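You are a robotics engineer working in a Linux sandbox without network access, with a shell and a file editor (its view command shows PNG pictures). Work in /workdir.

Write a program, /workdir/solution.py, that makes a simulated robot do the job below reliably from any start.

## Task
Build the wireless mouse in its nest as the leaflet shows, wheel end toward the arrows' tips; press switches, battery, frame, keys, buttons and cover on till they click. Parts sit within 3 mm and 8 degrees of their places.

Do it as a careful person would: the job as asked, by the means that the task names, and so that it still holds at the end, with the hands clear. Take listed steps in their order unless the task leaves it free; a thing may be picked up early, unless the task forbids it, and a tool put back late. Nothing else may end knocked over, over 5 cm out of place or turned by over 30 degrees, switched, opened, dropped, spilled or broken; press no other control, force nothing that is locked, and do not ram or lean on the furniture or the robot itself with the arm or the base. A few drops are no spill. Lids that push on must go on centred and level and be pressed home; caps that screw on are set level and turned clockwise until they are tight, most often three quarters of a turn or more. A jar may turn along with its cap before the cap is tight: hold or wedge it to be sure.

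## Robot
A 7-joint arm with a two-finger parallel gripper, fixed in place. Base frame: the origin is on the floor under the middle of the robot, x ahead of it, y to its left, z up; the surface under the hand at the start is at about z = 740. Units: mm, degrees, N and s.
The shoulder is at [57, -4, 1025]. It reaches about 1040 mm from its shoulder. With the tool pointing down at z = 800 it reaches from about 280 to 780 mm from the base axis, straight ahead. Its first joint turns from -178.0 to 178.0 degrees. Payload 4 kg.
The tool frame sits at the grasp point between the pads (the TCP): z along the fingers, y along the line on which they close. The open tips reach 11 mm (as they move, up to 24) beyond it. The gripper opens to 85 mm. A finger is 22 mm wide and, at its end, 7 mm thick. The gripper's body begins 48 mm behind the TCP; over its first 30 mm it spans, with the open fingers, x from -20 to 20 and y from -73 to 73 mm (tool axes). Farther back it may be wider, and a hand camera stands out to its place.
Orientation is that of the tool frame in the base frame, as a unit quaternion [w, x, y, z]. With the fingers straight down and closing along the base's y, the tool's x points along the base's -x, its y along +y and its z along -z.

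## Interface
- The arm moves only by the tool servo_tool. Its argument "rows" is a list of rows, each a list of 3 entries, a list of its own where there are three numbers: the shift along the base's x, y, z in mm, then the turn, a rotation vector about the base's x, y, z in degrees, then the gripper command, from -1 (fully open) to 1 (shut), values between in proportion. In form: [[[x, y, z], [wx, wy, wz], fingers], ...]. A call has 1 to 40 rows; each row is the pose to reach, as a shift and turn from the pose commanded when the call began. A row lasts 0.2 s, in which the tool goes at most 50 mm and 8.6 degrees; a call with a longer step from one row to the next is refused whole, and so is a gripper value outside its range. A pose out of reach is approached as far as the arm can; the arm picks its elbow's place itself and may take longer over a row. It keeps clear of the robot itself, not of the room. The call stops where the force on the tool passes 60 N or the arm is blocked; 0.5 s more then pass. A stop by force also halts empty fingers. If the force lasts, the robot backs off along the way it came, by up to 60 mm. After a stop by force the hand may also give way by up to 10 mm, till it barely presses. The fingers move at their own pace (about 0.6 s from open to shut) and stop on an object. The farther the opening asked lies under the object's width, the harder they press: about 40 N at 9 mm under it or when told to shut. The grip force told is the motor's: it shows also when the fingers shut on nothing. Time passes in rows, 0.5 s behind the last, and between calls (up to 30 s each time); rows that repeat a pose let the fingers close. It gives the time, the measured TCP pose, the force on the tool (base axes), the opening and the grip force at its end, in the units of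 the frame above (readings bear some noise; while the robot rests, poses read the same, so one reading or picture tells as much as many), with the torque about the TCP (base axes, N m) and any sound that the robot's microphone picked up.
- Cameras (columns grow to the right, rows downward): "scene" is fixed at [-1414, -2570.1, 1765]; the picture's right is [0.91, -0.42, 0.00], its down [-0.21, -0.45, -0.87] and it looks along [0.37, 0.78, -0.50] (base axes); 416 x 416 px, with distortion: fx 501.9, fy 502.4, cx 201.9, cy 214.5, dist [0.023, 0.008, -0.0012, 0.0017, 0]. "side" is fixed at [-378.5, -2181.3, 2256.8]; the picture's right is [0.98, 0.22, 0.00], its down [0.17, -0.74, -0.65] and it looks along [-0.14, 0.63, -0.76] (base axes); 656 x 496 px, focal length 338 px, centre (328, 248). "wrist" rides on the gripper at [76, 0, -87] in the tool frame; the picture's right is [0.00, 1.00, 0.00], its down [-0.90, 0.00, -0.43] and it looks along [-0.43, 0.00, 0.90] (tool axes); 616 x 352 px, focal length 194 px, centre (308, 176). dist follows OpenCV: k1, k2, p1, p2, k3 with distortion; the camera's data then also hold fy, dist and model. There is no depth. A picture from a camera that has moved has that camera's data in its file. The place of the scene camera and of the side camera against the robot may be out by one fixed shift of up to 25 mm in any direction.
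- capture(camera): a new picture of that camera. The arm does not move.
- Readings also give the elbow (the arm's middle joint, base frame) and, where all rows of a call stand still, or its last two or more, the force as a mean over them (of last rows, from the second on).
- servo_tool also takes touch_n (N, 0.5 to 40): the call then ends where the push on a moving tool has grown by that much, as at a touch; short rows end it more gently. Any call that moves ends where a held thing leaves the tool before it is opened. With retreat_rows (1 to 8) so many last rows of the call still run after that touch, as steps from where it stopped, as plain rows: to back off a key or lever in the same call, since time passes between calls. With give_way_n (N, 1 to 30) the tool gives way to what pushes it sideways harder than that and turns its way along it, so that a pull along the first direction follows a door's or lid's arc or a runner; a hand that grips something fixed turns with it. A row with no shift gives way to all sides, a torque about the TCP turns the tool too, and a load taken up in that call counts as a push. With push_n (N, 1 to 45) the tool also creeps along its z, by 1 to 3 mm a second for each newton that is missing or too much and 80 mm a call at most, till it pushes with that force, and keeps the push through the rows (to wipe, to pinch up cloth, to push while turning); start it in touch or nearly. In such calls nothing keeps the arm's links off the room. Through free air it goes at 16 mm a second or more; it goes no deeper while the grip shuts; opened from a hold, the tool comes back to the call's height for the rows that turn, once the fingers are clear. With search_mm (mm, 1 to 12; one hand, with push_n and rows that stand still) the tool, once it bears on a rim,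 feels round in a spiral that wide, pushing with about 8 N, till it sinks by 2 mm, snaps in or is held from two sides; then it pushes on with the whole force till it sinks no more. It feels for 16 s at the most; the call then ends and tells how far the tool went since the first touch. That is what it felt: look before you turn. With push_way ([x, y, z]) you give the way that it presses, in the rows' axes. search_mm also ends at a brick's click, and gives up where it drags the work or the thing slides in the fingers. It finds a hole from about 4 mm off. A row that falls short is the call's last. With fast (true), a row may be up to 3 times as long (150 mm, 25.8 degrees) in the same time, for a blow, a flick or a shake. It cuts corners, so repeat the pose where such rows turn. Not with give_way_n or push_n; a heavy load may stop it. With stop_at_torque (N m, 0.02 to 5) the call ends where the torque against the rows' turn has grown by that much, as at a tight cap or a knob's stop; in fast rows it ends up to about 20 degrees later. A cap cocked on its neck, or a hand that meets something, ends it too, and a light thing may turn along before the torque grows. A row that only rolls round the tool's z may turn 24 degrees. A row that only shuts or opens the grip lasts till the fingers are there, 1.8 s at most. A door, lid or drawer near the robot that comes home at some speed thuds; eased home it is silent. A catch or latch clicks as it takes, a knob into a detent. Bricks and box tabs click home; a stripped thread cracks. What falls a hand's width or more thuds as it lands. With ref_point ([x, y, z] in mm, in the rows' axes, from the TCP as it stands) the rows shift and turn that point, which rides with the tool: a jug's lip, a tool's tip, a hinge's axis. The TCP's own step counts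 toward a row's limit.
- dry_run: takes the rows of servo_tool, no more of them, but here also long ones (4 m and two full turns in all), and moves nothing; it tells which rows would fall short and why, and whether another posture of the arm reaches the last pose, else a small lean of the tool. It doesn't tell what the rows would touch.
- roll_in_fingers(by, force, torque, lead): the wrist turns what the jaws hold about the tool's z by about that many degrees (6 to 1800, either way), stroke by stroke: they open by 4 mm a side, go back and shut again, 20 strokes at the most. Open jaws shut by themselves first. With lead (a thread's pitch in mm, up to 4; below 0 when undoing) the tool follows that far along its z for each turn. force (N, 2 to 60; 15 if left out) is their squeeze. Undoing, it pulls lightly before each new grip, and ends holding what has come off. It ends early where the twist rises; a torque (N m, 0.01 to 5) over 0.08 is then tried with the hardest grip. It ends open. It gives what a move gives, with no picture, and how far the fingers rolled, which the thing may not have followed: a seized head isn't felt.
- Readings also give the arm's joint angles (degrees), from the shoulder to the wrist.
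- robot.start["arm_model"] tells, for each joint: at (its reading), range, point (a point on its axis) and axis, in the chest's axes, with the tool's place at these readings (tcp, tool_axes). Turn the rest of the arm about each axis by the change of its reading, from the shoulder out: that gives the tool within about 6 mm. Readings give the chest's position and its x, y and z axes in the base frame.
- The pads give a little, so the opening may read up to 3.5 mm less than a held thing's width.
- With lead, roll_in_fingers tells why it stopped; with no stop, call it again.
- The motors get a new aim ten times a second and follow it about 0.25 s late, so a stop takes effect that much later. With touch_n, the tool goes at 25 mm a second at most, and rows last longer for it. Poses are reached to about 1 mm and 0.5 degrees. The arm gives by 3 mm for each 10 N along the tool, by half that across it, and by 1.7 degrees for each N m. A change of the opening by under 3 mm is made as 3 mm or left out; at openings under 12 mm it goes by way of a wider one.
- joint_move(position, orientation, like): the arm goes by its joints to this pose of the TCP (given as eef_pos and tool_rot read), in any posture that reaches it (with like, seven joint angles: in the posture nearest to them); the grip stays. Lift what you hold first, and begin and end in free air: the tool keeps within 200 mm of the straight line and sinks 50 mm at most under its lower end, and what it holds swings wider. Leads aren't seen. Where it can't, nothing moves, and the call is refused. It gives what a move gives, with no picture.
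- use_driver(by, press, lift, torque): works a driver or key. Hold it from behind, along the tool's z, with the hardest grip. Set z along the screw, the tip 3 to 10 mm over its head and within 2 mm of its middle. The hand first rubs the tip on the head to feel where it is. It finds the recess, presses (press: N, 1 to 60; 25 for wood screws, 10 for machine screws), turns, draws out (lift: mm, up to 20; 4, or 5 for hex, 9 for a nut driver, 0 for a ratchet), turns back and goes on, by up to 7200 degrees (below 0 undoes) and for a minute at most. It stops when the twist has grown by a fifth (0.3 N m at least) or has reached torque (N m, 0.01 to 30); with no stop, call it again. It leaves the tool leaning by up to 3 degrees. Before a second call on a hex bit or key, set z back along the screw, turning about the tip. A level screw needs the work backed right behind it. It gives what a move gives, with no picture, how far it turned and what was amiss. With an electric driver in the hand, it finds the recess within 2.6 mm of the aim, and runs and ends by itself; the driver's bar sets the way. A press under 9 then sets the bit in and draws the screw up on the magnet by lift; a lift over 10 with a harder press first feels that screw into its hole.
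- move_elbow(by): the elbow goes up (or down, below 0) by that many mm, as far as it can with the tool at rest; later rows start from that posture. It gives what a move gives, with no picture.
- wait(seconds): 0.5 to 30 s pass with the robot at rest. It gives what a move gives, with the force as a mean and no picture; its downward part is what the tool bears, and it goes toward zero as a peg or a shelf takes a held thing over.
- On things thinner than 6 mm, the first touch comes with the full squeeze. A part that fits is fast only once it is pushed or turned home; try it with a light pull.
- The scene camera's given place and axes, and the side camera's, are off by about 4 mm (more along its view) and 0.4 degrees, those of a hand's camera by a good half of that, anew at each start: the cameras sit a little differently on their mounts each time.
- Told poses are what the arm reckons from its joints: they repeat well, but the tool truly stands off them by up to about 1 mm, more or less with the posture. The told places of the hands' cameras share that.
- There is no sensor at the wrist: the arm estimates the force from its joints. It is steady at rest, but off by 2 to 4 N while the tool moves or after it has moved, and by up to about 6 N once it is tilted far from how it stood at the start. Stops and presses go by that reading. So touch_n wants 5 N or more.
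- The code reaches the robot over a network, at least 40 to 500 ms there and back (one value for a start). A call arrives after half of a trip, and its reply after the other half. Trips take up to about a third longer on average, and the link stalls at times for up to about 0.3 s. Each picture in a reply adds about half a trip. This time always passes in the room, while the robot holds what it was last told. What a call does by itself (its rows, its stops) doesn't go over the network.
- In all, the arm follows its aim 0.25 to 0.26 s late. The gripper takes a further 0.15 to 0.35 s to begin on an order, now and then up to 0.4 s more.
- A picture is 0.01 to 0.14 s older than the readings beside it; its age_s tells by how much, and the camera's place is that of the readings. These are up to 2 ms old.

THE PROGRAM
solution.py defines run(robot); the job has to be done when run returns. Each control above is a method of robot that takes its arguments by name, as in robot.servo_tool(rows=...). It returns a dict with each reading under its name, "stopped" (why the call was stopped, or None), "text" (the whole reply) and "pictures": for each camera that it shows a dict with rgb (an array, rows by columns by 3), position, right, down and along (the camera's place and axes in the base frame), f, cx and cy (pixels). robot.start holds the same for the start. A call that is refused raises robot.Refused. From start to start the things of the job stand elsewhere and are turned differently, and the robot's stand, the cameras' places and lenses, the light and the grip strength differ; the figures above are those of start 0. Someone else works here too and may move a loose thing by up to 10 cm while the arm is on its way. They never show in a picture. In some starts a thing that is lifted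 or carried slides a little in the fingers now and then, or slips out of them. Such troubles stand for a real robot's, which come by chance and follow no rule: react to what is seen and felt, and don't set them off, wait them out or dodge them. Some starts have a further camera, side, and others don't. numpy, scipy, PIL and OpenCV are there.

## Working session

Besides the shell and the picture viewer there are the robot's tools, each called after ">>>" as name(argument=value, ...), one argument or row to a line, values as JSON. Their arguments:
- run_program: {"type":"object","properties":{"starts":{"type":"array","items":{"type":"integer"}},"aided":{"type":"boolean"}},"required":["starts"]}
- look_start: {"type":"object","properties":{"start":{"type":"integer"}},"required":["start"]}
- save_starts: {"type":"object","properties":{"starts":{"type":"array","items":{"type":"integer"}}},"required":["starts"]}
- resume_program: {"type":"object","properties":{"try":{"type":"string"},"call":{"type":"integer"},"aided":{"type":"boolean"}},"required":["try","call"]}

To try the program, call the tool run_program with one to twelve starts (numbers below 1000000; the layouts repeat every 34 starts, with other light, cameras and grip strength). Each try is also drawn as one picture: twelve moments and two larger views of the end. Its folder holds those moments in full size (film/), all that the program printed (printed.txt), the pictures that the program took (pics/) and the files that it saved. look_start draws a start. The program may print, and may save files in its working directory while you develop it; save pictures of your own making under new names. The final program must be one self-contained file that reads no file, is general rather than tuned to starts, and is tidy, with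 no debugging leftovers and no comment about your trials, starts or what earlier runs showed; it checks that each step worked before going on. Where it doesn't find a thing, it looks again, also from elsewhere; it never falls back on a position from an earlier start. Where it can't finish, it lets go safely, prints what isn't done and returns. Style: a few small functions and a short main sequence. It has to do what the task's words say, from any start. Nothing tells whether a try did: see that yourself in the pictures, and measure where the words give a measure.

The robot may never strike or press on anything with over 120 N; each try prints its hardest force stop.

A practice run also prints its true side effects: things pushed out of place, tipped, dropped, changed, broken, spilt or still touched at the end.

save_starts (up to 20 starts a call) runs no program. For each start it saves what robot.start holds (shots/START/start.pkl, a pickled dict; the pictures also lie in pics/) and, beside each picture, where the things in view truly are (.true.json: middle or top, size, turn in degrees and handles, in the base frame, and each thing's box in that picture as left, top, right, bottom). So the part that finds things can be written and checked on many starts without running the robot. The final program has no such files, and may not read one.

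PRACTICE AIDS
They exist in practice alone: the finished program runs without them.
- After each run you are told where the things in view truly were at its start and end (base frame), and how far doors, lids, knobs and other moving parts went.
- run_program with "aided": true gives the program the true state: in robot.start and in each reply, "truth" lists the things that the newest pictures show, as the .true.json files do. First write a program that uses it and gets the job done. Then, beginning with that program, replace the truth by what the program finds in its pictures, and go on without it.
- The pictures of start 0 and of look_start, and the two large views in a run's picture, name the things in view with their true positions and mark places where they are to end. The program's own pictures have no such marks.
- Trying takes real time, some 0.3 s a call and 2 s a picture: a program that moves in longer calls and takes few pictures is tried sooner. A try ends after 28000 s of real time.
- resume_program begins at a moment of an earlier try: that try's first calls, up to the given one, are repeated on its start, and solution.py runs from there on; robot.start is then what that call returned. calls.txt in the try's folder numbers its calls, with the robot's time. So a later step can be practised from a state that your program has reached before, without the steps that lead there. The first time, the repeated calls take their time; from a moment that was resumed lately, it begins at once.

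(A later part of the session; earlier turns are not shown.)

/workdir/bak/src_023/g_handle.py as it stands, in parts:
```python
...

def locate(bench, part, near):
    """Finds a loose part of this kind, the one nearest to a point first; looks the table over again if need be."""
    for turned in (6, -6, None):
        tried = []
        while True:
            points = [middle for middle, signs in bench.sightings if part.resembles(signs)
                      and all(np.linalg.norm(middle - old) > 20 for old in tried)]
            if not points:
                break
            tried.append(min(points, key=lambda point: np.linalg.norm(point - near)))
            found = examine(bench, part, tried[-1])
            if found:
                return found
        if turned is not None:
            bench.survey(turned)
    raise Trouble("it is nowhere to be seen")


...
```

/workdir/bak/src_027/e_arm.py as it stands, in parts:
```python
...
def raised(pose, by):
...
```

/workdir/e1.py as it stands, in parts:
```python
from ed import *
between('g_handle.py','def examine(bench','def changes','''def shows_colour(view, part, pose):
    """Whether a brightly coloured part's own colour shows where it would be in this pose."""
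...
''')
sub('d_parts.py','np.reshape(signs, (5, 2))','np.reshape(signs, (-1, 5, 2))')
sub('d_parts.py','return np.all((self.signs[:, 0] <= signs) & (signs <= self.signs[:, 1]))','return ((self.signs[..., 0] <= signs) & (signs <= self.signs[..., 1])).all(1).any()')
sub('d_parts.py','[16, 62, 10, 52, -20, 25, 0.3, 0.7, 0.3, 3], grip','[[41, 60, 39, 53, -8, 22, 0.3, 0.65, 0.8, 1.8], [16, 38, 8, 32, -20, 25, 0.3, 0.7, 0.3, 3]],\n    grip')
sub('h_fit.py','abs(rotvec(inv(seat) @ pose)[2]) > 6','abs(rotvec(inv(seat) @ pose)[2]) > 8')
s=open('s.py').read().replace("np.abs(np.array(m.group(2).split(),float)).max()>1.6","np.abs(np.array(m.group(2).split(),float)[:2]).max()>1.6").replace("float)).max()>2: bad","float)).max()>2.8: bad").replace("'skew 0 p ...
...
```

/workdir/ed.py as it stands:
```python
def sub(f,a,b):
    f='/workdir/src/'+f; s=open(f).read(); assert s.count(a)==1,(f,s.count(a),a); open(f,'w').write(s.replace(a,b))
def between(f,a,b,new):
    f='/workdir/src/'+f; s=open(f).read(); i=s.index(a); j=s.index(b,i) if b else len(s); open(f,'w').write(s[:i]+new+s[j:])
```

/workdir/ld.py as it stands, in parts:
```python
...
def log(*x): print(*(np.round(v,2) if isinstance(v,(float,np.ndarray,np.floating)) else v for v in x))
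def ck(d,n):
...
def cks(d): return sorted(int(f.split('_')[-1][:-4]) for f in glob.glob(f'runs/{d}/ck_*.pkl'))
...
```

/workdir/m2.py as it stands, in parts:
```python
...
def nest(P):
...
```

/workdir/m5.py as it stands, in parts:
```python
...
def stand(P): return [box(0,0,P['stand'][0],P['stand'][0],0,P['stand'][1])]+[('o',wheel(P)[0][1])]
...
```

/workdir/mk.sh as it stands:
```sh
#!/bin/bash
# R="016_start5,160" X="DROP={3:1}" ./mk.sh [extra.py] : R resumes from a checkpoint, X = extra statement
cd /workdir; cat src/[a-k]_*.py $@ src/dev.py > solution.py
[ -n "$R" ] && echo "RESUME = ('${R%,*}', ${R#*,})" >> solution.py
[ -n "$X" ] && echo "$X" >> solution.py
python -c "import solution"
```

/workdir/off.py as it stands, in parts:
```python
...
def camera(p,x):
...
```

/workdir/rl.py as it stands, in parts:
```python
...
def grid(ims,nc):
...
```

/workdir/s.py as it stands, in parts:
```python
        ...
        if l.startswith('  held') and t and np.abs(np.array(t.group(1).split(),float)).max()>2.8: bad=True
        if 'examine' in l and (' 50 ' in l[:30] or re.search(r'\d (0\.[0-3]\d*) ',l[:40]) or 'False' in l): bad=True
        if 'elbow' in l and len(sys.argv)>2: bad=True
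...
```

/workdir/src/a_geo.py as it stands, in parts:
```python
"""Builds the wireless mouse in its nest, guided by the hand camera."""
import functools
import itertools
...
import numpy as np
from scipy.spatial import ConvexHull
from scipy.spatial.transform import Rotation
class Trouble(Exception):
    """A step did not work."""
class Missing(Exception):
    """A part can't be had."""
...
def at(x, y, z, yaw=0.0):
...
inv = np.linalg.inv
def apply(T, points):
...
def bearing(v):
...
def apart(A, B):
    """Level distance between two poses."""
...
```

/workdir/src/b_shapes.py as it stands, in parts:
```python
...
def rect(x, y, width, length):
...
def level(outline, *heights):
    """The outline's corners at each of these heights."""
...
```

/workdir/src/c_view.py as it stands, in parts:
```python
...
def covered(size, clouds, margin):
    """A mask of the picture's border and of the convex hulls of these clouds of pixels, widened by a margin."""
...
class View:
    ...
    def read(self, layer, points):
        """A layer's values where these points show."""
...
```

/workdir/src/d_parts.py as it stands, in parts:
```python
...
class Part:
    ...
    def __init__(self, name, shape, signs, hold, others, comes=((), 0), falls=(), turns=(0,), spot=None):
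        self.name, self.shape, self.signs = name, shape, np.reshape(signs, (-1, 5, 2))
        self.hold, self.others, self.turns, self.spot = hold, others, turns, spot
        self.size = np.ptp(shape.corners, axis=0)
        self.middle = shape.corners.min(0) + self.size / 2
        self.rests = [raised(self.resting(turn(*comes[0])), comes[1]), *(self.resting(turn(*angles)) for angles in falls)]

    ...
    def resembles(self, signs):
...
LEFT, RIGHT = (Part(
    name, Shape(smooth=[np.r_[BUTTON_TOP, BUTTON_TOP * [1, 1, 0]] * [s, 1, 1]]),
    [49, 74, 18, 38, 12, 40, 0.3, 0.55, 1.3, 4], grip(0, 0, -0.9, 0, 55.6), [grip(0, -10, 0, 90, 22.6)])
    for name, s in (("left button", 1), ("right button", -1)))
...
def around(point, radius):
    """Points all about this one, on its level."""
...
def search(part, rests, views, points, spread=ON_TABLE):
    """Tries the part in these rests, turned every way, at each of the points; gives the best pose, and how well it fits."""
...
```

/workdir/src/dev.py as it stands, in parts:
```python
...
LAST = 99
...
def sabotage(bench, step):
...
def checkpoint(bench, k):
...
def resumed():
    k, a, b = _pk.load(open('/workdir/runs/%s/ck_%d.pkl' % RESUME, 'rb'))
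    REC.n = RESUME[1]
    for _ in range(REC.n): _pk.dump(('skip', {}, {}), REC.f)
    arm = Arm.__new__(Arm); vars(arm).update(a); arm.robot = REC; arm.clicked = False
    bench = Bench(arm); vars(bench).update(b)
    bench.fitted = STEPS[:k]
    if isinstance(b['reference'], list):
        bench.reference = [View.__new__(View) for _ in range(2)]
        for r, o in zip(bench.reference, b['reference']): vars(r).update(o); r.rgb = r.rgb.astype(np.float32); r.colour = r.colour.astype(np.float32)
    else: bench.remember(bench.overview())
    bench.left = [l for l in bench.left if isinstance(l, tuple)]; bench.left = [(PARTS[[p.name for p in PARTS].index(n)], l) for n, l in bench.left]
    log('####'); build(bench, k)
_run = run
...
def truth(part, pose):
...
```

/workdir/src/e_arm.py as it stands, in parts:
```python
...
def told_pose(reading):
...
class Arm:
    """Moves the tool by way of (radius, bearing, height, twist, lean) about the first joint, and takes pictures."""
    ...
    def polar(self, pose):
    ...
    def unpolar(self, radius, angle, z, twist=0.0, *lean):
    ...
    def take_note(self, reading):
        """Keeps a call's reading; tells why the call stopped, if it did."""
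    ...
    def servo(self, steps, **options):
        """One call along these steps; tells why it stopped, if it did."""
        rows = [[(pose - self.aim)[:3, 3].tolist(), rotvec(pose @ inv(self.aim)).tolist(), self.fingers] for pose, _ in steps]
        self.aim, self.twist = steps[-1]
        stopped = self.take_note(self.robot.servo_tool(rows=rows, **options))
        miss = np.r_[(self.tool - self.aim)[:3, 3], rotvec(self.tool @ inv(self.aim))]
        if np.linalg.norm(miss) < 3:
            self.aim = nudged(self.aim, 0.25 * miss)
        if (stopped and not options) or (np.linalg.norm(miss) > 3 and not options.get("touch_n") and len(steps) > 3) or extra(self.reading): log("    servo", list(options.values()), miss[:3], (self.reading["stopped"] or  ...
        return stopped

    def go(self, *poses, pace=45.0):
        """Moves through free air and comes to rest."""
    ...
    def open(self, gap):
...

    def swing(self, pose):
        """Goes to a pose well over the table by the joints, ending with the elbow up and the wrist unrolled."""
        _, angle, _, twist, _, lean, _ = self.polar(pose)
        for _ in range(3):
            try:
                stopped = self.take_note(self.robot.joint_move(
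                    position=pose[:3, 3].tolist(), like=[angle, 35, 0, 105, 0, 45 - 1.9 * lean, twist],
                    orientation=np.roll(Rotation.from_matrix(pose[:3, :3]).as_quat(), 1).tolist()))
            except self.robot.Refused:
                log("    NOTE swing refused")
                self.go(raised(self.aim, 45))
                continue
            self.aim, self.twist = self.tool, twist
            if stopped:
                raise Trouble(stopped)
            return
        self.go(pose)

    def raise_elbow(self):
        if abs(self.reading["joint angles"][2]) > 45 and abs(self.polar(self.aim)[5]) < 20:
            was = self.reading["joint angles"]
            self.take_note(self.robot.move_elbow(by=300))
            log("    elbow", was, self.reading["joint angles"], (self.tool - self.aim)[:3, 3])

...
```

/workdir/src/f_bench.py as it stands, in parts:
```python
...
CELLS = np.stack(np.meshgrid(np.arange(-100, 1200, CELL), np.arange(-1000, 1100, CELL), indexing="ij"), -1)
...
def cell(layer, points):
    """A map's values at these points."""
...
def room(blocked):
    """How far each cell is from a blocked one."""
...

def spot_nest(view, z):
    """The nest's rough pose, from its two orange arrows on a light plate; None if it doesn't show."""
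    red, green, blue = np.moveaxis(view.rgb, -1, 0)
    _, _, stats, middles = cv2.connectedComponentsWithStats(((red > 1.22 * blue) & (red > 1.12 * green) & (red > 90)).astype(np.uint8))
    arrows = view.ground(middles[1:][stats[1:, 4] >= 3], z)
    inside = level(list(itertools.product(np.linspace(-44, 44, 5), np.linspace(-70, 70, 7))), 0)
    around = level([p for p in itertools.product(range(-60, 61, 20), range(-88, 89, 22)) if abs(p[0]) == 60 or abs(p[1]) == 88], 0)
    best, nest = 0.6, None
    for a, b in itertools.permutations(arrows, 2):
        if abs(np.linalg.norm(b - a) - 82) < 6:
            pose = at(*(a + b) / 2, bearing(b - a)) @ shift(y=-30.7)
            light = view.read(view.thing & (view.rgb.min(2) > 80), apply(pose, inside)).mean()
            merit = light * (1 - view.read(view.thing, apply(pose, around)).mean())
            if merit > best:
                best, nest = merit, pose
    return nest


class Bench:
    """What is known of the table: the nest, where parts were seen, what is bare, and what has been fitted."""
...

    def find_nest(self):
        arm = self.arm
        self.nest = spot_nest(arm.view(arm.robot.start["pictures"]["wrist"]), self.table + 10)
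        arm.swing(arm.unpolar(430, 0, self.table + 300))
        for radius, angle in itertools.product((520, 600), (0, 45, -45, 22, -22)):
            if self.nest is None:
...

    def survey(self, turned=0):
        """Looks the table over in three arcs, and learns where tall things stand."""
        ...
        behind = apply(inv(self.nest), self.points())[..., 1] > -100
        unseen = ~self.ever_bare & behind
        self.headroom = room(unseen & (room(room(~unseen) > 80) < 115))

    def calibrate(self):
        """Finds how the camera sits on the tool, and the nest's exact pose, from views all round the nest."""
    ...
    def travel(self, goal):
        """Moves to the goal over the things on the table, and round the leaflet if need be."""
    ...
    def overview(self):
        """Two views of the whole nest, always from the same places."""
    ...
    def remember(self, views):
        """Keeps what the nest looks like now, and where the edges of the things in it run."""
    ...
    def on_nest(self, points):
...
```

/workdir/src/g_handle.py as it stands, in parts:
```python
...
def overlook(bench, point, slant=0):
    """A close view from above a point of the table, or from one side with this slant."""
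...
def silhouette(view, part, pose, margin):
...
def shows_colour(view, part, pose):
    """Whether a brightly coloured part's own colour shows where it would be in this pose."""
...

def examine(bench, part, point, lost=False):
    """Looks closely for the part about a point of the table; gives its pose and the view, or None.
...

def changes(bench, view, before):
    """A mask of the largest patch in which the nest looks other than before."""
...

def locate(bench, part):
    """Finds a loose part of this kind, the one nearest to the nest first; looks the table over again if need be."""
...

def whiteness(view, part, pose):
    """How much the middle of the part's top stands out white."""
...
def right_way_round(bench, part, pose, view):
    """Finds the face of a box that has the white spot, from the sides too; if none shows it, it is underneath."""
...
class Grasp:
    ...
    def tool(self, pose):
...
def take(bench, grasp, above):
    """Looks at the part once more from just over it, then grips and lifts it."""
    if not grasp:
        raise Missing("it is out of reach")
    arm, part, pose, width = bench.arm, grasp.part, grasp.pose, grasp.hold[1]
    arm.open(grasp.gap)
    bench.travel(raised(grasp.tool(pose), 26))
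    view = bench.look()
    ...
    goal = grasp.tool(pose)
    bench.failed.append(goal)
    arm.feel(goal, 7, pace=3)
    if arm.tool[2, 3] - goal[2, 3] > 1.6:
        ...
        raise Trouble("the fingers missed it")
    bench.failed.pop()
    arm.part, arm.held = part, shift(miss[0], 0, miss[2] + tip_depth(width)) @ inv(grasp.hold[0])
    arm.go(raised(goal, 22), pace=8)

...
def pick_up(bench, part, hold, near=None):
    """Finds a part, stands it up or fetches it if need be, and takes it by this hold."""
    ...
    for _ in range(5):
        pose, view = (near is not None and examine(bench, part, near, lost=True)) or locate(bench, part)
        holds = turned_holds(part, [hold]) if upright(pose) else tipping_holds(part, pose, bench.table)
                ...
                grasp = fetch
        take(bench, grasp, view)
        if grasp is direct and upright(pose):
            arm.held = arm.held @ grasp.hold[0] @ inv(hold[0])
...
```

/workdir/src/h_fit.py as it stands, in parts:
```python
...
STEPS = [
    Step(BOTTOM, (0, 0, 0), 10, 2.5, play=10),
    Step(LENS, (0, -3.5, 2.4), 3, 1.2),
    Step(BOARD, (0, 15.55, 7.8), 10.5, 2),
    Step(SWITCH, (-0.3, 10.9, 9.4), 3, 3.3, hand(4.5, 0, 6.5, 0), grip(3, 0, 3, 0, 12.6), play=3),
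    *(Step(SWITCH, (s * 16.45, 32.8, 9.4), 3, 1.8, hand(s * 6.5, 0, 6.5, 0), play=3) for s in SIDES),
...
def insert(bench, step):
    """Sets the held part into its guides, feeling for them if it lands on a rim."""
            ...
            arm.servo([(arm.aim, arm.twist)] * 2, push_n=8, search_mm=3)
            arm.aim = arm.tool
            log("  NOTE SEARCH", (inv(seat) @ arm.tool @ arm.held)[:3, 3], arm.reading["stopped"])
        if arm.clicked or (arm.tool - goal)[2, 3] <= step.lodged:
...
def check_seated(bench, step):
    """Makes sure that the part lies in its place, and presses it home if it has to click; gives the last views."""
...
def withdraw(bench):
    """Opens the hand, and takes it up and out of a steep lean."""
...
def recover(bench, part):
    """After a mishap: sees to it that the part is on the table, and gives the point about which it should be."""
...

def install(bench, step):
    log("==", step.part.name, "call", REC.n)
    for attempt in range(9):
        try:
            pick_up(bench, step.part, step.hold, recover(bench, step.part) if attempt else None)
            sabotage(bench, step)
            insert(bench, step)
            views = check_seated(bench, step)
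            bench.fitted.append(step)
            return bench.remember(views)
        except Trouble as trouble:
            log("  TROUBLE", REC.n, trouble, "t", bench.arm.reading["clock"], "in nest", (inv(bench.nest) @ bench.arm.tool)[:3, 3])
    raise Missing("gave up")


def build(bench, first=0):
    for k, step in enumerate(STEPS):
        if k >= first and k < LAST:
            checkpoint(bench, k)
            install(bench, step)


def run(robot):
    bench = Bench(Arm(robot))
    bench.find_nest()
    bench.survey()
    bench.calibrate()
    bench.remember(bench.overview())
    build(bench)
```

```bash
cd /workdir && grep -H -B1 -A1 "NOTE SEARCH.*None" runs/*/out.txt | cut -c1-200; grep -h "NOTE SEARCH" runs/*/out.txt | cut -d']' -f2 | cut -c1-70 | sort | uniq -c
```

```text
runs/026_start10/out.txt-    servo [8, 3] [-1.3  0.9 -0.1]  [0.3, -3.1, 9.5] 57.6 [('the tool went since the first touch', [-1.1, 0.6, -0.1])]
runs/026_start10/out.txt:  NOTE SEARCH [-0.29 -0.45  5.64] None
runs/026_start10/out.txt-    servo [] [-4.37  2.97 -5.58]  [-1.8, -0.1, 0.9] 57.6 
--
runs/034_start14/out.txt-    servo [8, 3] [ 1.9  1.2 -1.6]  [2.0, -7.3, 7.7] 57.6 [('the tool went since the first touch', [0.4, 1.5, -0.1])]
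runs/034_start14/out.txt:  NOTE SEARCH [-0.95  2.29  1.34] None
runs/034_start14/out.txt-    servo [] [-2.32  6.83 -5.65]  [0.4, 0.8, 0.4] 67.2 
--
runs/034_start16/out.txt-    servo [8, 3] [-2.1 -0.1 -2.6]  [5.0, 5.8, 7.2] 8.0 [('the tool went since the first touch', [-1.9, 0.0, -2.1])]
runs/034_start16/out.txt:  NOTE SEARCH [-1.22 -0.14 -1.17] None
runs/034_start16/out.txt-    servo [] [-5.95 -4.62 -7.3 ]  [-0.3, 0.3, -3.1] 10.9 
      3  None
      9  stopped in row 2: it sank and bears again, or is held from two sides;
```

```bash
cd /workdir && cat > solution.py <<'E'
import numpy as np
def run(robot):
    r = robot.start
    def p(tag, r): print(tag, r['eef_pos'], r['wrist_force'], r['finger_gap'], r['stopped'], r['clock'], r['joint angles'])
    p('start', r)
    try:
        r = robot.joint_move(position=r['eef_pos'], orientation=r['tool_rot'], like=r['joint angles']); p('jm', r)
    except robot.Refused as e: print('refused', e)
    g = 1 - 11.4/42.5
    r = robot.servo_tool(rows=[[[0,0,0],[0,0,0],g]]*3); p('open', r)
    for k in range(3):
        r = robot.servo_tool(rows=[[[0,0,4],[0,0,0],g]]*3); p('up', r)
E
```

```text
(no output)
```

>>> resume_program(
  try="034_start16",
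  call=129,
  aided=true,
)

```text
start 16: the program ran to its end; ended at 253 s after 5 calls; force stops 0; side effects: none; picture: runs/035_start16/film.png
truly, at the start (base frame, mm): mouse bottom middle [175.0, 562.0, 749.0], turned 43.0 degrees; mouse board middle [395.0, 518.0, 757.0], turned -26.0 degrees; scroll wheel middle [276.0, 448.0, 758.0], turned 79.0 degrees; brass weight middle [595.0, 269.0, 747.0], turned -23.0 degrees; micro switch middle [447.0, 466.0, 743.0], turned -3.0 degrees; micro switch middle [477.0, 404.0, 743.0], turned -33.0 degrees; micro switch middle [415.0, 265.0, 743.0], turned 16.0 degrees; battery pack middle [629.0, 140.0, 746.0], turned 161.0 degrees; mouse frame middle [473.0, 200.0, 748.0], turned 149.0 degrees; speed key middle [504.0, 37.0, 743.0], turned 41.0 degrees; left mouse button middle [692.0, -17.0, 748.0], turned -74.0 degrees; right mouse button middle [529.0, 124.0, 748.0], turned -23.0 degrees; palm cover middle [664.0, 212.0, 748.0], turned -41.0 degrees
truly, at the end (base frame, mm): mouse bottom middle [533.0, 364.0, 759.0], turned -44.0 degrees; sensor lens middle [530.0, 361.0, 759.0], turned -44.0 degrees; brass weight middle [595.0, 269.0, 747.0], turned -23.0 degrees; micro switch middle [447.0, 466.0, 743.0], turned -3.0 degrees; micro switch middle [477.0, 404.0, 743.0], turned -33.0 degrees; micro switch middle [415.0, 265.0, 743.0], turned 16.0 degrees; mouse frame middle [473.0, 200.0, 748.0], turned 149.0 degrees; speed key middle [644.0, 344.0, 743.0], turned 99.0 degrees; left mouse button middle [692.0, -17.0, 748.0], turned -74.0 degrees; board rest middle [391.0, 510.0, 746.0], turned -26.0 degrees; mouse leaflet middle [631.0, 586.0, 873.0], turned -51.0 degrees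; wheel stand middle [276.0, 449.0, 750.0], turned -11.0 degrees; board rest middle [834.0, 77.0, 746.0], turned -45.0 degrees; red ball middle [908.0, 152.0, 765.0], turned -45.0 degrees
start [529.6, 361.0, 783.0] [5.0, 5.8, 7.2] 8.0 None 246.8 [42.4, 52.6, 10.1, 74.5, -10.8, 52.6, -73.5]
jm [529.8, 361.0, 783.1] [0.2, 0.3, -0.3] 8.0 None 247.7 [42.4, 52.7, 10.2, 74.4, -10.8, 52.7, -73.7]
open [529.7, 360.8, 782.9] [-0.6, -0.5, -0.2] 10.9 None 249.4 [42.4, 52.7, 10.2, 74.4, -10.8, 52.7, -73.7]
up [529.6, 360.7, 787.3] [0.0, -0.5, -2.7] 10.9 None 250.7 [42.5, 52.3, 10.2, 74.4, -10.7, 53.1, -73.7]
up [529.9, 361.1, 791.1] [-0.5, -3.3, -1.4] 10.9 None 251.9 [42.5, 52.0, 10.3, 74.2, -10.6, 53.6, -73.8]
up [529.6, 361.0, 794.8] [-0.7, -1.6, -2.4] 10.9 None 253.1 [42.5, 51.6, 10.3, 74.1, -10.6, 54.0, -73.8]
```

```bash
cd /workdir && cat > p1.py <<'E'
from ed import *
between('e_arm.py','    def swing(self, pose):','    def raise_elbow','''    def by_joints(self, pose, like):
        """Goes to the pose in the posture nearest to these joint angles; tells whether there was a way."""
        orientation = np.roll(Rotation.from_matrix(pose[:3, :3]).as_quat(), 1).tolist()
        try:
            reading = self.robot.joint_move(position=pose[:3, 3].tolist(), orientation=orientation, like=like)
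        except self.robot.Refused:
            log("    NOTE joint_move refused")
            return False
        self.aim = told_pose(reading)
        if self.take_note(reading):
            raise Trouble(reading["stopped"])
        return True

    def relax(self):
        """Makes the place where the tool is its aim."""
        self.aim = self.tool
        if not self.reading["stopped"]:
            self.by_joints(self.tool, self.reading["joint angles"])

    def swing(self, pose):
        """Goes to a pose well over the table by the joints, ending with the elbow up and the wrist unrolled."""
        _, angle, _, twist, _, lean, _ = self.polar(pose)
        for _ in range(3):
            if self.by_joints(pose, [angle, 35, 0, 105, 0, 45 - 1.9 * lean, twist]):
                self.twist = twist
                return
            self.go(raised(self.aim, 45))
        self.go(pose)

''')
sub('h_fit.py','''            arm.aim = arm.tool
            log("  NOTE SEARCH"''','''            arm.relax()
            log("  NOTE SEARCH"''')
sub('f_bench.py','''        unseen = ~self.ever_bare & behind
        self.headroom = room(unseen & (room(room(~unseen) > 80) < 115))
''','''        self.headroom = room(large_patches(~self.ever_bare & behind))
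''')
sub('f_bench.py','''def spot_nest(''','''def large_patches(cells):
    """Those of the cells that lie in a square of them, turned any way, that is wider than the nest."""
    corners = [apply(at(25, 25, 0, angle), level(rect(0, 0, 30, 30), 0))[:, :2] for angle in range(0, 90, 6)]
    squares = [covered((51, 51), [square], 0).astype(np.uint8) for square in corners]
    return np.any([cv2.morphologyEx(cells.astype(np.uint8), cv2.MORPH_OPEN, square) for square in squares], 0)


def spot_nest(''')
E
python p1.py; cat > u5.py <<'E'
from ld import *
import time
ims=[]
for d in ('034_start18','034_start17','034_start16','034_start13','034_start14','034_start15','034_start19','034_start20'):
    k,a,b=ck(d,cks(d)[0])
    pts=np.dstack([CELLS,np.full(b['bare'].shape,740.)]); behind=apply(inv(b['nest']),pts)[...,1]>-100
    un=~b['ever_bare']&behind
    t=time.time(); T=large_patches(un); t=time.time()-t
    im=np.zeros(un.shape+(3,),np.uint8); im[un]=(0,255,0); im[b['headroom']==0]=(0,0,255); im[T]=(90,90,90); im[T&(b['headroom']>0)]=(255,0,0)
    ims.append(im[::-1,::-1][20:280,30:430])
print(t)
cv2.imwrite('v/a.png',grid(ims,3))
E
python u5.py
```

```text
0.270735502243042
```

View /workdir/v/a.png

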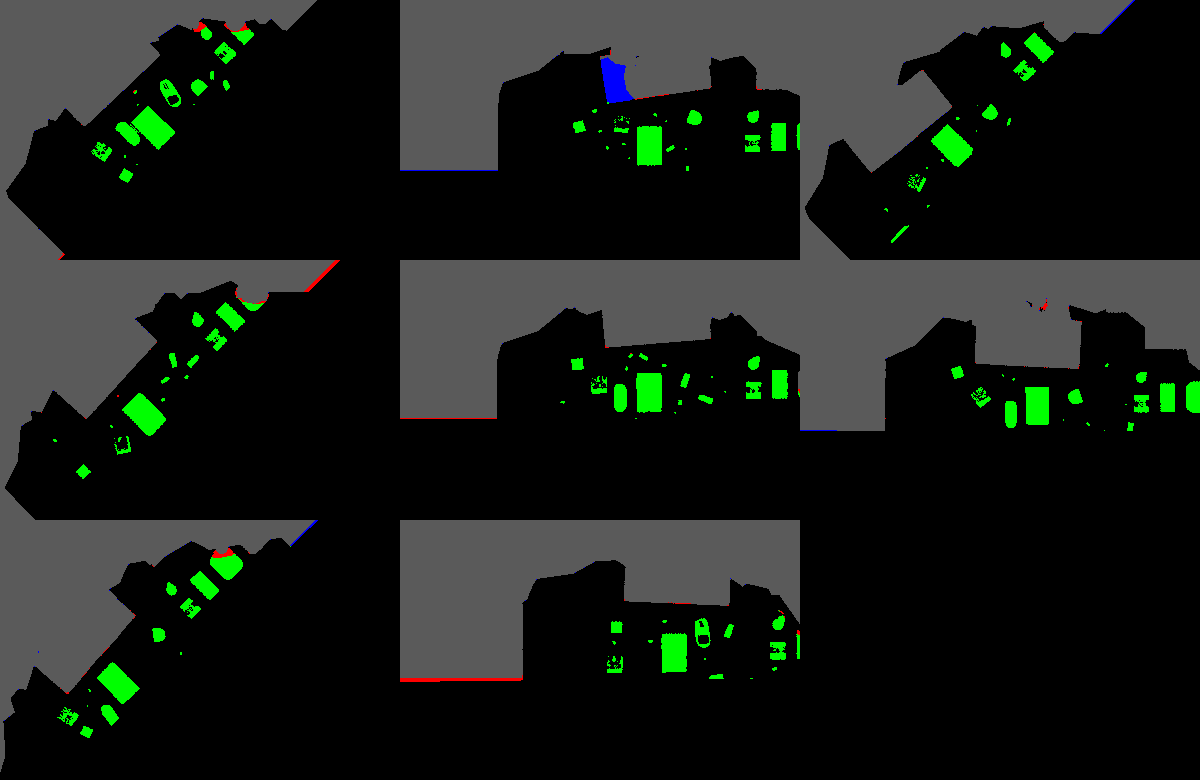

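```bash
cd /workdir && cat > p2.py <<'E'
from ed import *
sub('a_geo.py','from scipy.spatial import ConvexHull','from scipy.ndimage import binary_fill_holes\nfrom scipy.spatial import ConvexHull')
sub('f_bench.py','large_patches(~self.ever_bare & behind)','large_patches(binary_fill_holes(~self.ever_bare & behind))')
between('g_handle.py','def examine(bench','def changes(','''def stands_alone(view, part, pose):
    """Whether the part, in this pose, makes up most of a blob, or is on its stand."""
    outline = silhouette(view, part, pose, 0) & view.open
    _, labels = cv2.connectedComponents((view.thing & view.open).astype(np.uint8))
    blob = np.isin(labels, labels[outline & view.thing])
    return part.on_stand or (outline & blob).sum() > 0.45 * (outline | blob).sum()


def examine(bench, part, point, lost=False):
    """Looks closely for the part about a point of the table; gives its pose and the view, or None.

    It is sought at the blobs that resemble it, then at the point and, if it was lost there, wherever something new lies.
    A second view is taken if the first leaves a doubt, or if the part may have fallen over.
    """
    views, point = [view := overlook(bench, point)], np.r_[point[:2], bench.table]
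    blobs = [middle for middle, signs in view.things if part.resembles(signs) and np.linalg.norm(middle - point) < 50 + 60 * lost]
    places = [("blob", around(np.r_[middle[:2], bench.table], 14)) for middle in sorted(blobs, key=lambda m: np.linalg.norm(m - point))]
    places = places or [("point", around(point, 14))]
    if lost:
        points = around(point, 60)
        places.append(("new", points[cell(bench.ever_bare, points) & view.read(view.thing, points + [0, 0, 3])]))
    disturbed = part.rests[1:] and any(kind is part and np.linalg.norm(point - left) < 110 for kind, left in bench.left)
    for reason, points in places:
        if not len(points):
            continue
        pose, score = search(part, part.rests[:1], [view], points)
        if score < 0.42 or disturbed or not shows_colour(view, part, pose):
            views = views if views[1:] else [view, overlook(bench, point, 0.55)]
            pose, score = search(part, part.rests, views, points)
        twin = {LEFT: RIGHT, RIGHT: LEFT}.get(part)
        least = max(search(twin, twin.rests, views, points)[1] if twin else 0, 0.31 if reason == "blob" else 0.38)
        coloured = any(shows_colour(each, part, pose) for each in views)
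        alone = any(stands_alone(each, part, pose) for each in views)
        log("  examine", part.name, reason, len(views), score, coloured, alone, pose[:3, 3], bearing(pose[:, 1]) - 90, pose[2, 2], truth(part, pose))
        if score > least and coloured and (alone or reason != "point") and not bench.on_nest(pose[:3, 3]):
            view.others = view.thing & ~silhouette(view, part, pose, 3)
            return right_way_round(bench, part, pose, view) if part.spot else pose, view
    return None


''')
between('g_handle.py','def locate(bench','def whiteness(','''def finds(bench, part, near):
    """Looks for a loose part where it was left, then from the nest outward; surveys the table again if need be."""
    if near is not None:
        yield examine(bench, part, near, lost=True)
    for turned in (6, -6, None):
        tried = []
        while points := [middle for middle, signs in bench.sightings if part.resembles(signs)
                         and all(np.linalg.norm(middle - old) > 20 for old in tried)]:
            tried.append(min(points, key=lambda point: np.linalg.norm(point - bench.nest[:3, 3])))
            yield examine(bench, part, tried[-1])
        if turned is not None:
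            log("  NOTE survey")
            bench.survey(turned)
    for point in [point for kind, point in bench.left if kind is part][::-1]:
        yield examine(bench, part, point, lost=True)


def locate(bench, part, near):
    """A loose part's pose and a view of it; one that the hand has failed at again and again comes last."""
    doubtful = []
    for pose, view in filter(None, finds(bench, part, near)):
        if sum(apart(pose, tool) < 15 + part.size.max() / 2 for tool in bench.failed) < 3:
            return pose, view
        doubtful.append((pose, view))
    if not doubtful:
        raise Missing("it is nowhere to be seen")
    del bench.failed[:-2]
    return doubtful[-1]


''')
sub('g_handle.py','''    if not grasp:
        raise Missing("it is out of reach")
    arm, part, pose, width = bench.arm, grasp.part, grasp.pose, grasp.hold[1]
''','''    if not grasp:
        raise Trouble("it is out of reach")
    arm, part, pose, width = bench.arm, grasp.part, grasp.pose, grasp.hold[1]
    bench.failed.append(grasp.tool(pose))
''')
sub('g_handle.py','''    bench.failed.append(goal)
''','')
sub('g_handle.py','''    bench.failed.pop()
''','''    bench.failed.pop()
    bench.sightings = [(middle, signs) for middle, signs in bench.sightings if np.linalg.norm((middle - pose[:3, 3])[:2]) > 16]
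''')
sub('g_handle.py','''(near is not None and examine(bench, part, near, lost=True)) or locate(bench, part)''','locate(bench, part, near)')
sub('g_handle.py','''        take(bench, grasp, view)
        if grasp is direct''','''        if not grasp:
            bench.failed += [pose] * 2
        take(bench, grasp, view)
        if grasp is direct''')
sub('d_parts.py','''        self.size = np.ptp''','''        self.on_stand = comes[1] > 0
        self.size = np.ptp''')
sub('h_fit.py','''    log("==", step.part.name, "call", REC.n)
''','''    log("==", step.part.name, "call", REC.n)
    bench.failed = []
''')
E
python p2.py && ./mk.sh && grep -n "examine" runs/033_start9/out.txt runs/033_start12/out.txt | tail -12 | cut -c1-200
```

```text
runs/033_start12/out.txt:43:  examine switch 14 2 0.62 True [473.81 471.58 740.1 ] 24.68 1.0 T[-0.2 -0.4 -0.4] y-179 t0 z[740.0, 747.0]
runs/033_start12/out.txt:57:  examine switch 14 1 0.84 True [335.79 565.85 743.05] -13.95 -0.0 T[-0.8  0.   0.1] y10 t90 z[740.0, 746.0]
runs/033_start12/out.txt:62:  examine switch 14 2 0.7 True [458.29 486.3  740.1 ] -128.57 1.0 T-
runs/033_start12/out.txt:67:  examine switch 14 2 0.69 True [455.06 438.35 743.05] 22.57 -0.0 T[-0.7 -0.3  0.1] y1 t90 z[740.0, 746.0]
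runs/033_start12/out.txt:72:  examine switch 14 2 0.58 True [441.51 390.96 740.1 ] -157.94 1.0 T[-0.5 -0.  -0.4] y-178 t0 z[740.0, 747.0]
runs/033_start12/out.txt:86:  examine switch 14 1 0.77 True [242.31 618.35 743.05] 53.2 -0.0 T[-0.6 -0.9  0.1] y7 t90 z[740.0, 746.0]
runs/033_start12/out.txt:91:  examine switch 14 2 0.61 True [411.78 518.9  740.1 ] -121.12 1.0 T[-0.2 -0.1 -0.4] y3 t0 z[740.0, 747.0]
runs/033_start12/out.txt:106:  examine wheel 14 1 0.62 True [419.99 662.31 758.7 ] -208.01 1.0 T[-0.   0.3  0.7] y90 t90 z[743.0, 773.0]
runs/033_start12/out.txt:110:  examine wheel 14 2 0.54 True [460.03 487.55 753.  ] -219.41 1.0 T[ 0.  -0.5  0. ] y90 t90 z[737.0, 768.0]
runs/033_start12/out.txt:120:  examine weight 14 1 0.61 True [484.02 212.61 740.1 ] -37.08 1.0 T[0.  0.6 0. ] y-24 t0 z[740.0, 754.0]
runs/033_start12/out.txt:130:  examine weight 14 1 0.6 True [470.1   80.54 740.1 ] -260.47 1.0 T[0.1 0.5 0. ] y143 t0 z[740.0, 754.0]
runs/033_start12/out.txt:156:    pose, view = (near is not None and examine(bench, part, near, lost=True)) or locate(bench, part)
```

```bash
cd /workdir && cat > p3.py <<'E'
from ed import *
sub('g_handle.py','bench.failed += [pose] * 2','bench.failed += [pose] * 3')
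sub('a_geo.py','import functools','import contextlib\nimport functools')
between('h_fit.py','def install(',None,'''def install(bench, step):
    """Takes a part and fits it, over again if something goes wrong."""
    log("==", step.part.name, "call", REC.n)
    bench.failed = []
    for attempt in range(10):
        try:
            pick_up(bench, step.part, step.hold, recover(bench, step.part) if attempt else None)
            sabotage(bench, step)
            insert(bench, step)
            views = check_seated(bench, step)
            bench.fitted.append(step)
            return bench.remember(views)
        except Trouble as trouble:
            log("  TROUBLE", REC.n, trouble, "t", bench.arm.reading["clock"], "in nest", (inv(bench.nest) @ bench.arm.tool)[:3, 3])
            reason = trouble
    raise Missing(f"the {step.part.name} couldn't be fitted: {reason}")


def prepare(bench):
    """Finds the nest and the parts, and calibrates the hand camera."""
    for turned in (0, 6, -6):
        try:
            bench.find_nest(first=not turned)
            bench.survey(turned)
            bench.calibrate()
            return bench.remember(bench.overview())
        except Trouble as trouble:
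            log("  TROUBLE", REC.n, trouble)
            reason = trouble
    raise Missing(reason)


def park(bench):
    """Puts down what the hand still holds, and takes it well clear of everything."""
    arm = bench.arm
    with contextlib.suppress(Trouble):
        if arm.part:
            recover(bench, arm.part)
    with contextlib.suppress(Trouble):
        withdraw(bench)
        arm.go(raised(arm.aim, 30))
        bench.travel(arm.unpolar(430, arm.polar(arm.aim)[1], bench.table + 250))


def build(bench, first=0):
    try:
        if not first:
            prepare(bench)
        for k, step in enumerate(STEPS):
            if k >= first and k < LAST:
                checkpoint(bench, k)
                install(bench, step)
        print("The mouse is built.")
    except Missing as reason:
        log("GAVE UP", reason)
        print(f"Stopped: {reason}. Not fitted:", ", ".join(step.part.name for step in STEPS[len(bench.fitted):]))
    park(bench)


def run(robot):
    build(Bench(Arm(robot)))
''')
between('f_bench.py','    def find_nest','    def survey','''    def find_nest(self, first):
        """Finds the nest in the picture of the start, or else from high over the table."""
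        arm = self.arm
        self.nest = spot_nest(arm.view(arm.robot.start["pictures"]["wrist"]), self.table + 10) if first else None
        arm.go(raised(arm.aim, max(0, self.table + 150 - arm.aim[2, 3]))) if not first else None
        arm.swing(arm.unpolar(430, 0, self.table + 300))
        for radius, angle in itertools.product((520, 600), (0, 45, -45, 22, -22)):
            if self.nest is None:
                arm.go(arm.unpolar(radius, angle, self.table + 300))
                self.nest = spot_nest(arm.view(), self.table + 10)
        if self.nest is None:
            raise Trouble("the nest wasn't found")

''')
sub('g_handle.py','raise Missing("it is nowhere to be seen")','raise Missing(f"no {part.name} is to be seen")')
sub('e_arm.py','''        stopped = self.take_note(self.robot.servo_tool(rows=rows, **options))
''','''        stopped = self.take_note(self.robot.servo_tool(rows=rows, **options))
''')
sub('dev.py',"log('####'); build(bench, k)","log('####'); build(bench, k)")
s=open('/workdir/s.py').read()
s=s.replace("""if 'examine' in l and (' 50 ' in l[:30] or""","""if 'GAVE UP' in l: bad=True
        if 'examine' in l and (' new ' in l[:30] or ' point ' in l[:30] or""")
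open('/workdir/s.py','w').write(s)
E
python p3.py && ./mk.sh
```

```text
(no output)
```

>>> run_program(
  starts=[17,18,21,22,23,24,25,26],
  aided=true,
)

```text
start 17: the program ran to its end; ended at 1326 s after 695 calls; force stops 0; side effects: none; picture: runs/036_start17/film.png
truly, at the start (base frame, mm): mouse bottom middle [363.0, 245.0, 749.0], turned -105.0 degrees; sensor lens middle [675.0, 197.0, 746.0], turned -78.0 degrees; mouse board middle [631.0, 90.0, 757.0], turned -96.0 degrees; scroll wheel middle [612.0, 262.0, 758.0], turned 17.0 degrees; brass weight middle [487.0, 61.0, 747.0], turned 77.0 degrees; micro switch middle [528.0, 147.0, 743.0], turned -47.0 degrees; battery pack middle [524.0, -103.0, 746.0], turned -58.0 degrees; mouse frame middle [358.0, -7.0, 748.0], turned -130.0 degrees; speed key middle [445.0, -173.0, 743.0], turned -177.0 degrees; left mouse button middle [311.0, -214.0, 748.0], turned -128.0 degrees; right mouse button middle [323.0, -294.0, 748.0], turned 12.0 degrees; palm cover middle [646.0, -205.0, 748.0], turned -20.0 degrees; trackball board middle [544.0, -435.0, 757.0], turned -90.0 degrees; board rest middle [544.0, -435.0, 746.0], turned -90.0 degrees; red ball middle [649.0, -435.0, 765.0], turned -90.0 degrees; board rest middle [623.0, 91.0, 746.0], turned -96.0 degrees
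truly, at the end (base frame, mm): mouse bottom middle [535.0, -20.0, 759.0], turned -90.0 degrees; scroll wheel middle [568.0, -20.0, 766.0], turned -1.0 degrees; brass weight middle [498.0, -6.0, 759.0], turned -13.0 degrees; brass weight middle [498.0, -34.0, 759.0], turned 58.0 degrees; brass weight middle [498.0, -20.0, 759.0], turned -153.0 degrees; battery pack middle [513.0, -20.0, 759.0], turned -90.0 degrees; mouse frame middle [535.0, -20.0, 766.0], turned -90.0 degrees; speed key middle [537.0, -20.0, 778.0], turned 90.0 degrees; speed key middle [548.0, -20.0, 778.0], turned 90.0 degrees; left mouse button middle [559.0, -3.0, 778.0], turned -90.0 degrees; right mouse button middle [559.0, -37.0, 778.0], turned -89.0 degrees; palm cover middle [504.0, -20.0, 779.0], turned -91.0 degrees; board rest middle [623.0, 91.0, 746.0], turned -96.0 degrees; wheel stand middle [611.0, 262.0, 750.0], turned -72.0 degrees; mouse leaflet middle [831.0, -46.0, 873.0], turned -82.0 degrees
The mouse is built.

start 18: the program ran to its end; ended at 1788 s after 946 calls; force stops 0; side effects: none; picture: runs/036_start18/film.png
truly, at the start (base frame, mm): mouse bottom middle [581.0, 464.0, 749.0], turned -47.0 degrees; brass weight middle [460.0, 430.0, 747.0], turned 166.0 degrees; brass weight middle [699.0, 203.0, 747.0], turned 79.0 degrees; brass weight middle [697.0, 428.0, 747.0], turned -157.0 degrees; micro switch middle [485.0, 313.0, 743.0], turned 4.0 degrees; mouse frame middle [740.0, 296.0, 748.0], turned -59.0 degrees; speed key middle [570.0, 143.0, 743.0], turned 45.0 degrees; speed key middle [749.0, 437.0, 743.0], turned 155.0 degrees; left mouse button middle [768.0, 70.0, 748.0], turned -61.0 degrees; right mouse button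 middle [611.0, 112.0, 748.0], turned 41.0 degrees; palm cover middle [771.0, 186.0, 748.0], turned 135.0 degrees
truly, at the end (base frame, mm): mouse bottom middle [604.0, 364.0, 759.0], turned -45.0 degrees; mouse frame middle [604.0, 364.0, 766.0], turned -45.0 degrees; wheel stand middle [413.0, 473.0, 750.0], turned -31.0 degrees; board rest middle [511.0, 571.0, 746.0], turned -34.0 degrees
The mouse is built.

start 21: the program ran to its end; ended at 1369 s after 691 calls; force stops 0; side effects: none; picture: runs/036_start21/film.png
truly, at the start (base frame, mm): mouse bottom middle [389.0, -98.0, 749.0], turned 179.0 degrees; sensor lens middle [507.0, 160.0, 746.0], turned -27.0 degrees; mouse board middle [595.0, 54.0, 757.0], turned -121.0 degrees; scroll wheel middle [619.0, 152.0, 758.0], turned -22.0 degrees; brass weight middle [454.0, -428.0, 747.0], turned -50.0 degrees; brass weight middle [616.0, -445.0, 747.0], turned 87.0 degrees; brass weight middle [668.0, -345.0, 747.0], turned 179.0 degrees; micro switch middle [550.0, 156.0, 743.0], turned -143.0 degrees; micro switch middle [478.0, -47.0, 743.0], turned 163.0 degrees; battery pack middle [606.0, -383.0, 746.0], turned -172.0 degrees; mouse frame middle [504.0, -333.0, 748.0], turned 174.0 degrees; speed key middle [664.0, -205.0, 743.0], turned -32.0 degrees; speed key middle [438.0, -224.0, 743.0], turned -172.0 degrees; left mouse button middle [726.0, -342.0, 748.0], turned -125.0 degrees; right mouse button middle [584.0, -272.0, 748.0], turned 145.0 degrees; palm cover middle [376.0, -284.0, 748.0], turned 64.0 degrees
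truly, at the end (base frame, mm): mouse bottom middle [585.0, -120.0, 759.0], turned -90.0 degrees; mouse board middle [600.0, -120.0, 763.0], turned -90.0 degrees; scroll wheel middle [618.0, -120.0, 766.0], turned 1.0 degrees; brass weight middle [548.0, -135.0, 759.0], turned -100.0 degrees; brass weight middle [548.0, -120.0, 759.0], turned 25.0 degrees; brass weight middle [548.0, -107.0, 759.0], turned 132.0 degrees; battery pack middle [563.0, -120.0, 759.0], turned -90.0 degrees; mouse frame middle [585.0, -120.0, 766.0], turned -90.0 degrees; speed key middle [598.0, -120.0, 778.0], turned -89.0 degrees; speed key middle [587.0, -120.0, 778.0], turned -90.0 degrees; left mouse button middle [609.0, -103.0, 778.0], turned -91.0 degrees; right mouse button middle [609.0, -137.0, 778.0], turned -89.0 degrees; palm cover middle [554.0, -120.0, 779.0], turned -90.0 degrees; board rest middle [588.0, 58.0, 746.0], turned -121.0 degrees; wheel stand middle [619.0, 152.0, 750.0], turned -112.0 degrees; mouse leaflet middle [832.0, -61.0, 873.0], turned -87.0 degrees
The mouse is built.

start 22: the program ran to its end; ended at 1405 s after 756 calls; force stops 0; side effects: none; picture: runs/036_start22/film.png
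truly, at the start (base frame, mm): mouse bottom middle [235.0, 353.0, 749.0], turned 85.0 degrees; sensor lens middle [515.0, 267.0, 746.0], turned 67.0 degrees; mouse board middle [343.0, 535.0, 757.0], turned -21.0 degrees; micro switch middle [293.0, 669.0, 743.0], turned -64.0 degrees; micro switch middle [372.0, 709.0, 743.0], turned -59.0 degrees; micro switch middle [124.0, 622.0, 743.0], turned 37.0 degrees; battery pack middle [670.0, 429.0, 746.0], turned -83.0 degrees; mouse frame middle [600.0, 394.0, 748.0], turned 52.0 degrees; left mouse button middle [591.0, 148.0, 748.0], turned 52.0 degrees; board rest middle [340.0, 528.0, 746.0], turned -21.0 degrees; wheel stand middle [357.0, 638.0, 750.0], turned -22.0 degrees
truly, at the end (base frame, mm): mouse bottom middle [463.0, 435.0, 759.0], turned -46.0 degrees; mouse board middle [474.0, 446.0, 763.0], turned -46.0 degrees; brass weight middle [427.0, 419.0, 759.0], turned -21.0 degrees; brass weight middle [446.0, 399.0, 759.0], turned -127.0 degrees; brass weight middle [437.0, 409.0, 759.0], turned -83.0 degrees; battery pack middle [447.0, 420.0, 759.0], turned -46.0 degrees; mouse frame middle [463.0, 435.0, 766.0], turned -46.0 degrees; speed key middle [464.0, 436.0, 778.0], turned -46.0 degrees; left mouse button middle [442.0, 511.0, 741.0], turned 133.0 degrees; right mouse button middle [489.0, 114.0, 748.0], turned 25.0 degrees; palm cover middle [425.0, 228.0, 748.0], turned 127.0 degrees; board rest middle [340.0, 528.0, 746.0], turned -21.0 degrees; wheel stand middle [356.0, 637.0, 750.0], turned -22.0 degrees
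Stopped: no left button is to be seen. Not fitted: left button, right button, cover

start 23: the program ran to its end; ended at 1656 s after 833 calls; force stops 0; side effects: none; picture: runs/036_start23/film.png
truly, at the start (base frame, mm): mouse bottom middle [340.0, 741.0, 749.0], turned -86.0 degrees; mouse board middle [296.0, 573.0, 757.0], turned -45.0 degrees; scroll wheel middle [235.0, 475.0, 758.0], turned 52.0 degrees; battery pack middle [566.0, 257.0, 746.0], turned -108.0 degrees; mouse frame middle [532.0, 331.0, 748.0], turned -43.0 degrees; left mouse button middle [575.0, 433.0, 748.0], turned 43.0 degrees; right mouse button middle [651.0, 172.0, 748.0], turned -134.0 degrees; wheel stand middle [236.0, 475.0, 750.0], turned -38.0 degrees; board rest middle [290.0, 567.0, 746.0], turned -45.0 degrees
truly, at the end (base frame, mm): mouse bottom middle [463.0, 435.0, 759.0], turned -45.0 degrees; mouse board middle [475.0, 446.0, 763.0], turned -45.0 degrees; brass weight middle [447.0, 399.0, 759.0], turned -125.0 degrees; brass weight middle [427.0, 419.0, 759.0], turned -10.0 degrees; brass weight middle [437.0, 409.0, 759.0], turned -180.0 degrees; battery pack middle [448.0, 420.0, 759.0], turned -45.0 degrees; mouse frame middle [463.0, 435.0, 766.0], turned -45.0 degrees; speed key middle [464.0, 436.0, 778.0], turned 135.0 degrees; left mouse button middle [468.0, 464.0, 778.0], turned -46.0 degrees; right mouse button middle [492.0, 440.0, 778.0], turned -45.0 degrees; palm cover middle [441.0, 413.0, 779.0], turned -45.0 degrees; wheel stand middle [235.0, 474.0, 750.0], turned -38.0 degrees; board rest middle [290.0, 567.0, 746.0], turned -45.0 degrees; mouse leaflet middle [651.0, 609.0, 873.0], turned -42.0 degrees
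The mouse is built.

start 24: the program ran to its end; ended at 1571 s after 755 calls; force stops 0; side effects: none; picture: runs/036_start24/film.png
truly, at the start (base frame, mm): mouse bottom middle [404.0, 322.0, 749.0], turned -154.0 degrees; sensor lens middle [292.0, 399.0, 746.0], turned -151.0 degrees; mouse board middle [362.0, 508.0, 757.0], turned -71.0 degrees; scroll wheel middle [276.0, 676.0, 758.0], turned 82.0 degrees; brass weight middle [372.0, 237.0, 747.0], turned -64.0 degrees; micro switch middle [228.0, 475.0, 743.0], turned 77.0 degrees; micro switch middle [220.0, 635.0, 743.0], turned -8.0 degrees; battery pack middle [613.0, -11.0, 746.0], turned 114.0 degrees; mouse frame middle [641.0, 177.0, 748.0], turned -139.0 degrees; left mouse button middle [655.0, 284.0, 748.0], turned -8.0 degrees; right mouse button middle [453.0, 207.0, 748.0], turned 84.0 degrees; palm cover middle [528.0, 268.0, 748.0], turned 119.0 degrees; board rest middle [354.0, 505.0, 746.0], turned -71.0 degrees; wheel stand middle [276.0, 676.0, 750.0], turned -8.0 degrees
truly, at the end (base frame, mm): mouse bottom middle [498.0, 399.0, 759.0], turned -45.0 degrees; mouse board middle [509.0, 411.0, 763.0], turned -45.0 degrees; brass weight middle [483.0, 363.0, 759.0], turned -137.0 degrees; brass weight middle [472.0, 374.0, 759.0], turned -15.0 degrees; brass weight middle [463.0, 383.0, 759.0], turned 161.0 degrees; battery pack middle [483.0, 384.0, 759.0], turned 135.0 degrees; mouse frame middle [498.0, 399.0, 766.0], turned -45.0 degrees; speed key middle [500.0, 401.0, 778.0], turned 136.0 degrees; left mouse button middle [503.0, 428.0, 778.0], turned -46.0 degrees; right mouse button middle [527.0, 404.0, 778.0], turned -45.0 degrees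; palm cover middle [476.0, 378.0, 779.0], turned -45.0 degrees; board rest middle [354.0, 505.0, 746.0], turned -71.0 degrees
The mouse is built.

start 25: the program ran to its end; ended at 1621 s after 828 calls; force stops 0; side effects: none; picture: runs/036_start25/film.png
truly, at the start (base frame, mm): mouse bottom middle [450.0, 423.0, 749.0], turned -41.0 degrees; sensor lens middle [540.0, 556.0, 746.0], turned 108.0 degrees; mouse board middle [287.0, 437.0, 757.0], turned -15.0 degrees; scroll wheel middle [395.0, 495.0, 758.0], turned 53.0 degrees; brass weight middle [358.0, 378.0, 747.0], turned 6.0 degrees; brass weight middle [680.0, 322.0, 747.0], turned -4.0 degrees; micro switch middle [534.0, 515.0, 743.0], turned 140.0 degrees; micro switch middle [534.0, 673.0, 743.0], turned -81.0 degrees; battery pack middle [585.0, 155.0, 746.0], turned 176.0 degrees; mouse frame middle [439.0, 225.0, 748.0], turned -102.0 degrees; speed key middle [523.0, 179.0, 743.0], turned -19.0 degrees; speed key middle [618.0, 199.0, 743.0], turned 57.0 degrees; left mouse button middle [591.0, 2.0, 748.0], turned -163.0 degrees; right mouse button middle [684.0, 397.0, 748.0], turned -38.0 degrees
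truly, at the end (base frame, mm): mouse bottom middle [534.0, 364.0, 759.0], turned -45.0 degrees; mouse board middle [545.0, 375.0, 763.0], turned -45.0 degrees; brass weight middle [518.0, 328.0, 759.0], turned 11.0 degrees; brass weight middle [508.0, 338.0, 759.0], turned -76.0 degrees; brass weight middle [498.0, 348.0, 759.0], turned -85.0 degrees; battery pack middle [519.0, 349.0, 759.0], turned 135.0 degrees; mouse frame middle [534.0, 364.0, 766.0], turned -45.0 degrees; speed key middle [535.0, 365.0, 778.0], turned -45.0 degrees; left mouse button middle [539.0, 393.0, 778.0], turned -46.0 degrees; right mouse button middle [563.0, 369.0, 778.0], turned -44.0 degrees; palm cover middle [512.0, 342.0, 779.0], turned -46.0 degrees; board rest middle [285.0, 430.0, 746.0], turned -15.0 degrees; wheel stand middle [395.0, 495.0, 750.0], turned -37.0 degrees
The mouse is built.

start 26: the program ran to its end; ended at 1074 s after 541 calls; force stops 0; side effects: none; picture: runs/036_start26/film.png
truly, at the start (base frame, mm): mouse bottom middle [208.0, 505.0, 749.0], turned 84.0 degrees; sensor lens middle [428.0, 808.0, 746.0], turned 113.0 degrees; mouse board middle [309.0, 653.0, 757.0], turned -18.0 degrees; scroll wheel middle [259.0, 737.0, 758.0], turned 72.0 degrees; micro switch middle [378.0, 787.0, 743.0], turned 105.0 degrees; micro switch middle [350.0, 582.0, 743.0], turned -19.0 degrees; battery pack middle [607.0, 393.0, 746.0], turned 1.0 degrees; mouse frame middle [517.0, 410.0, 748.0], turned -45.0 degrees; speed key middle [563.0, 134.0, 743.0], turned 72.0 degrees; left mouse button middle [596.0, 236.0, 748.0], turned -82.0 degrees; right mouse button middle [353.0, 325.0, 748.0], turned 33.0 degrees; palm cover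 middle [315.0, 425.0, 748.0], turned -128.0 degrees; trackball board middle [763.0, 218.0, 757.0], turned -45.0 degrees
truly, at the end (base frame, mm): mouse bottom middle [463.0, 505.0, 759.0], turned -45.0 degrees; mouse board middle [474.0, 516.0, 763.0], turned -45.0 degrees; brass weight middle [447.0, 470.0, 760.0], turned -135.0 degrees; brass weight middle [427.0, 489.0, 759.0], turned 152.0 degrees; brass weight middle [437.0, 479.0, 759.0], turned -102.0 degrees; mouse frame middle [517.0, 410.0, 748.0], turned -45.0 degrees; speed key middle [563.0, 134.0, 743.0], turned 72.0 degrees; left mouse button middle [596.0, 236.0, 748.0], turned -82.0 degrees; right mouse button middle [353.0, 325.0, 748.0], turned 33.0 degrees; palm cover middle [315.0, 425.0, 748.0], turned -128.0 degrees; trackball board middle [763.0, 218.0, 757.0], turned -45.0 degrees; board rest middle [763.0, 218.0, 746.0], turned -45.0 degrees
Stopped: no weight is to be seen. Not fitted: weight, battery, frame, key, key, left button, right button, cover
```

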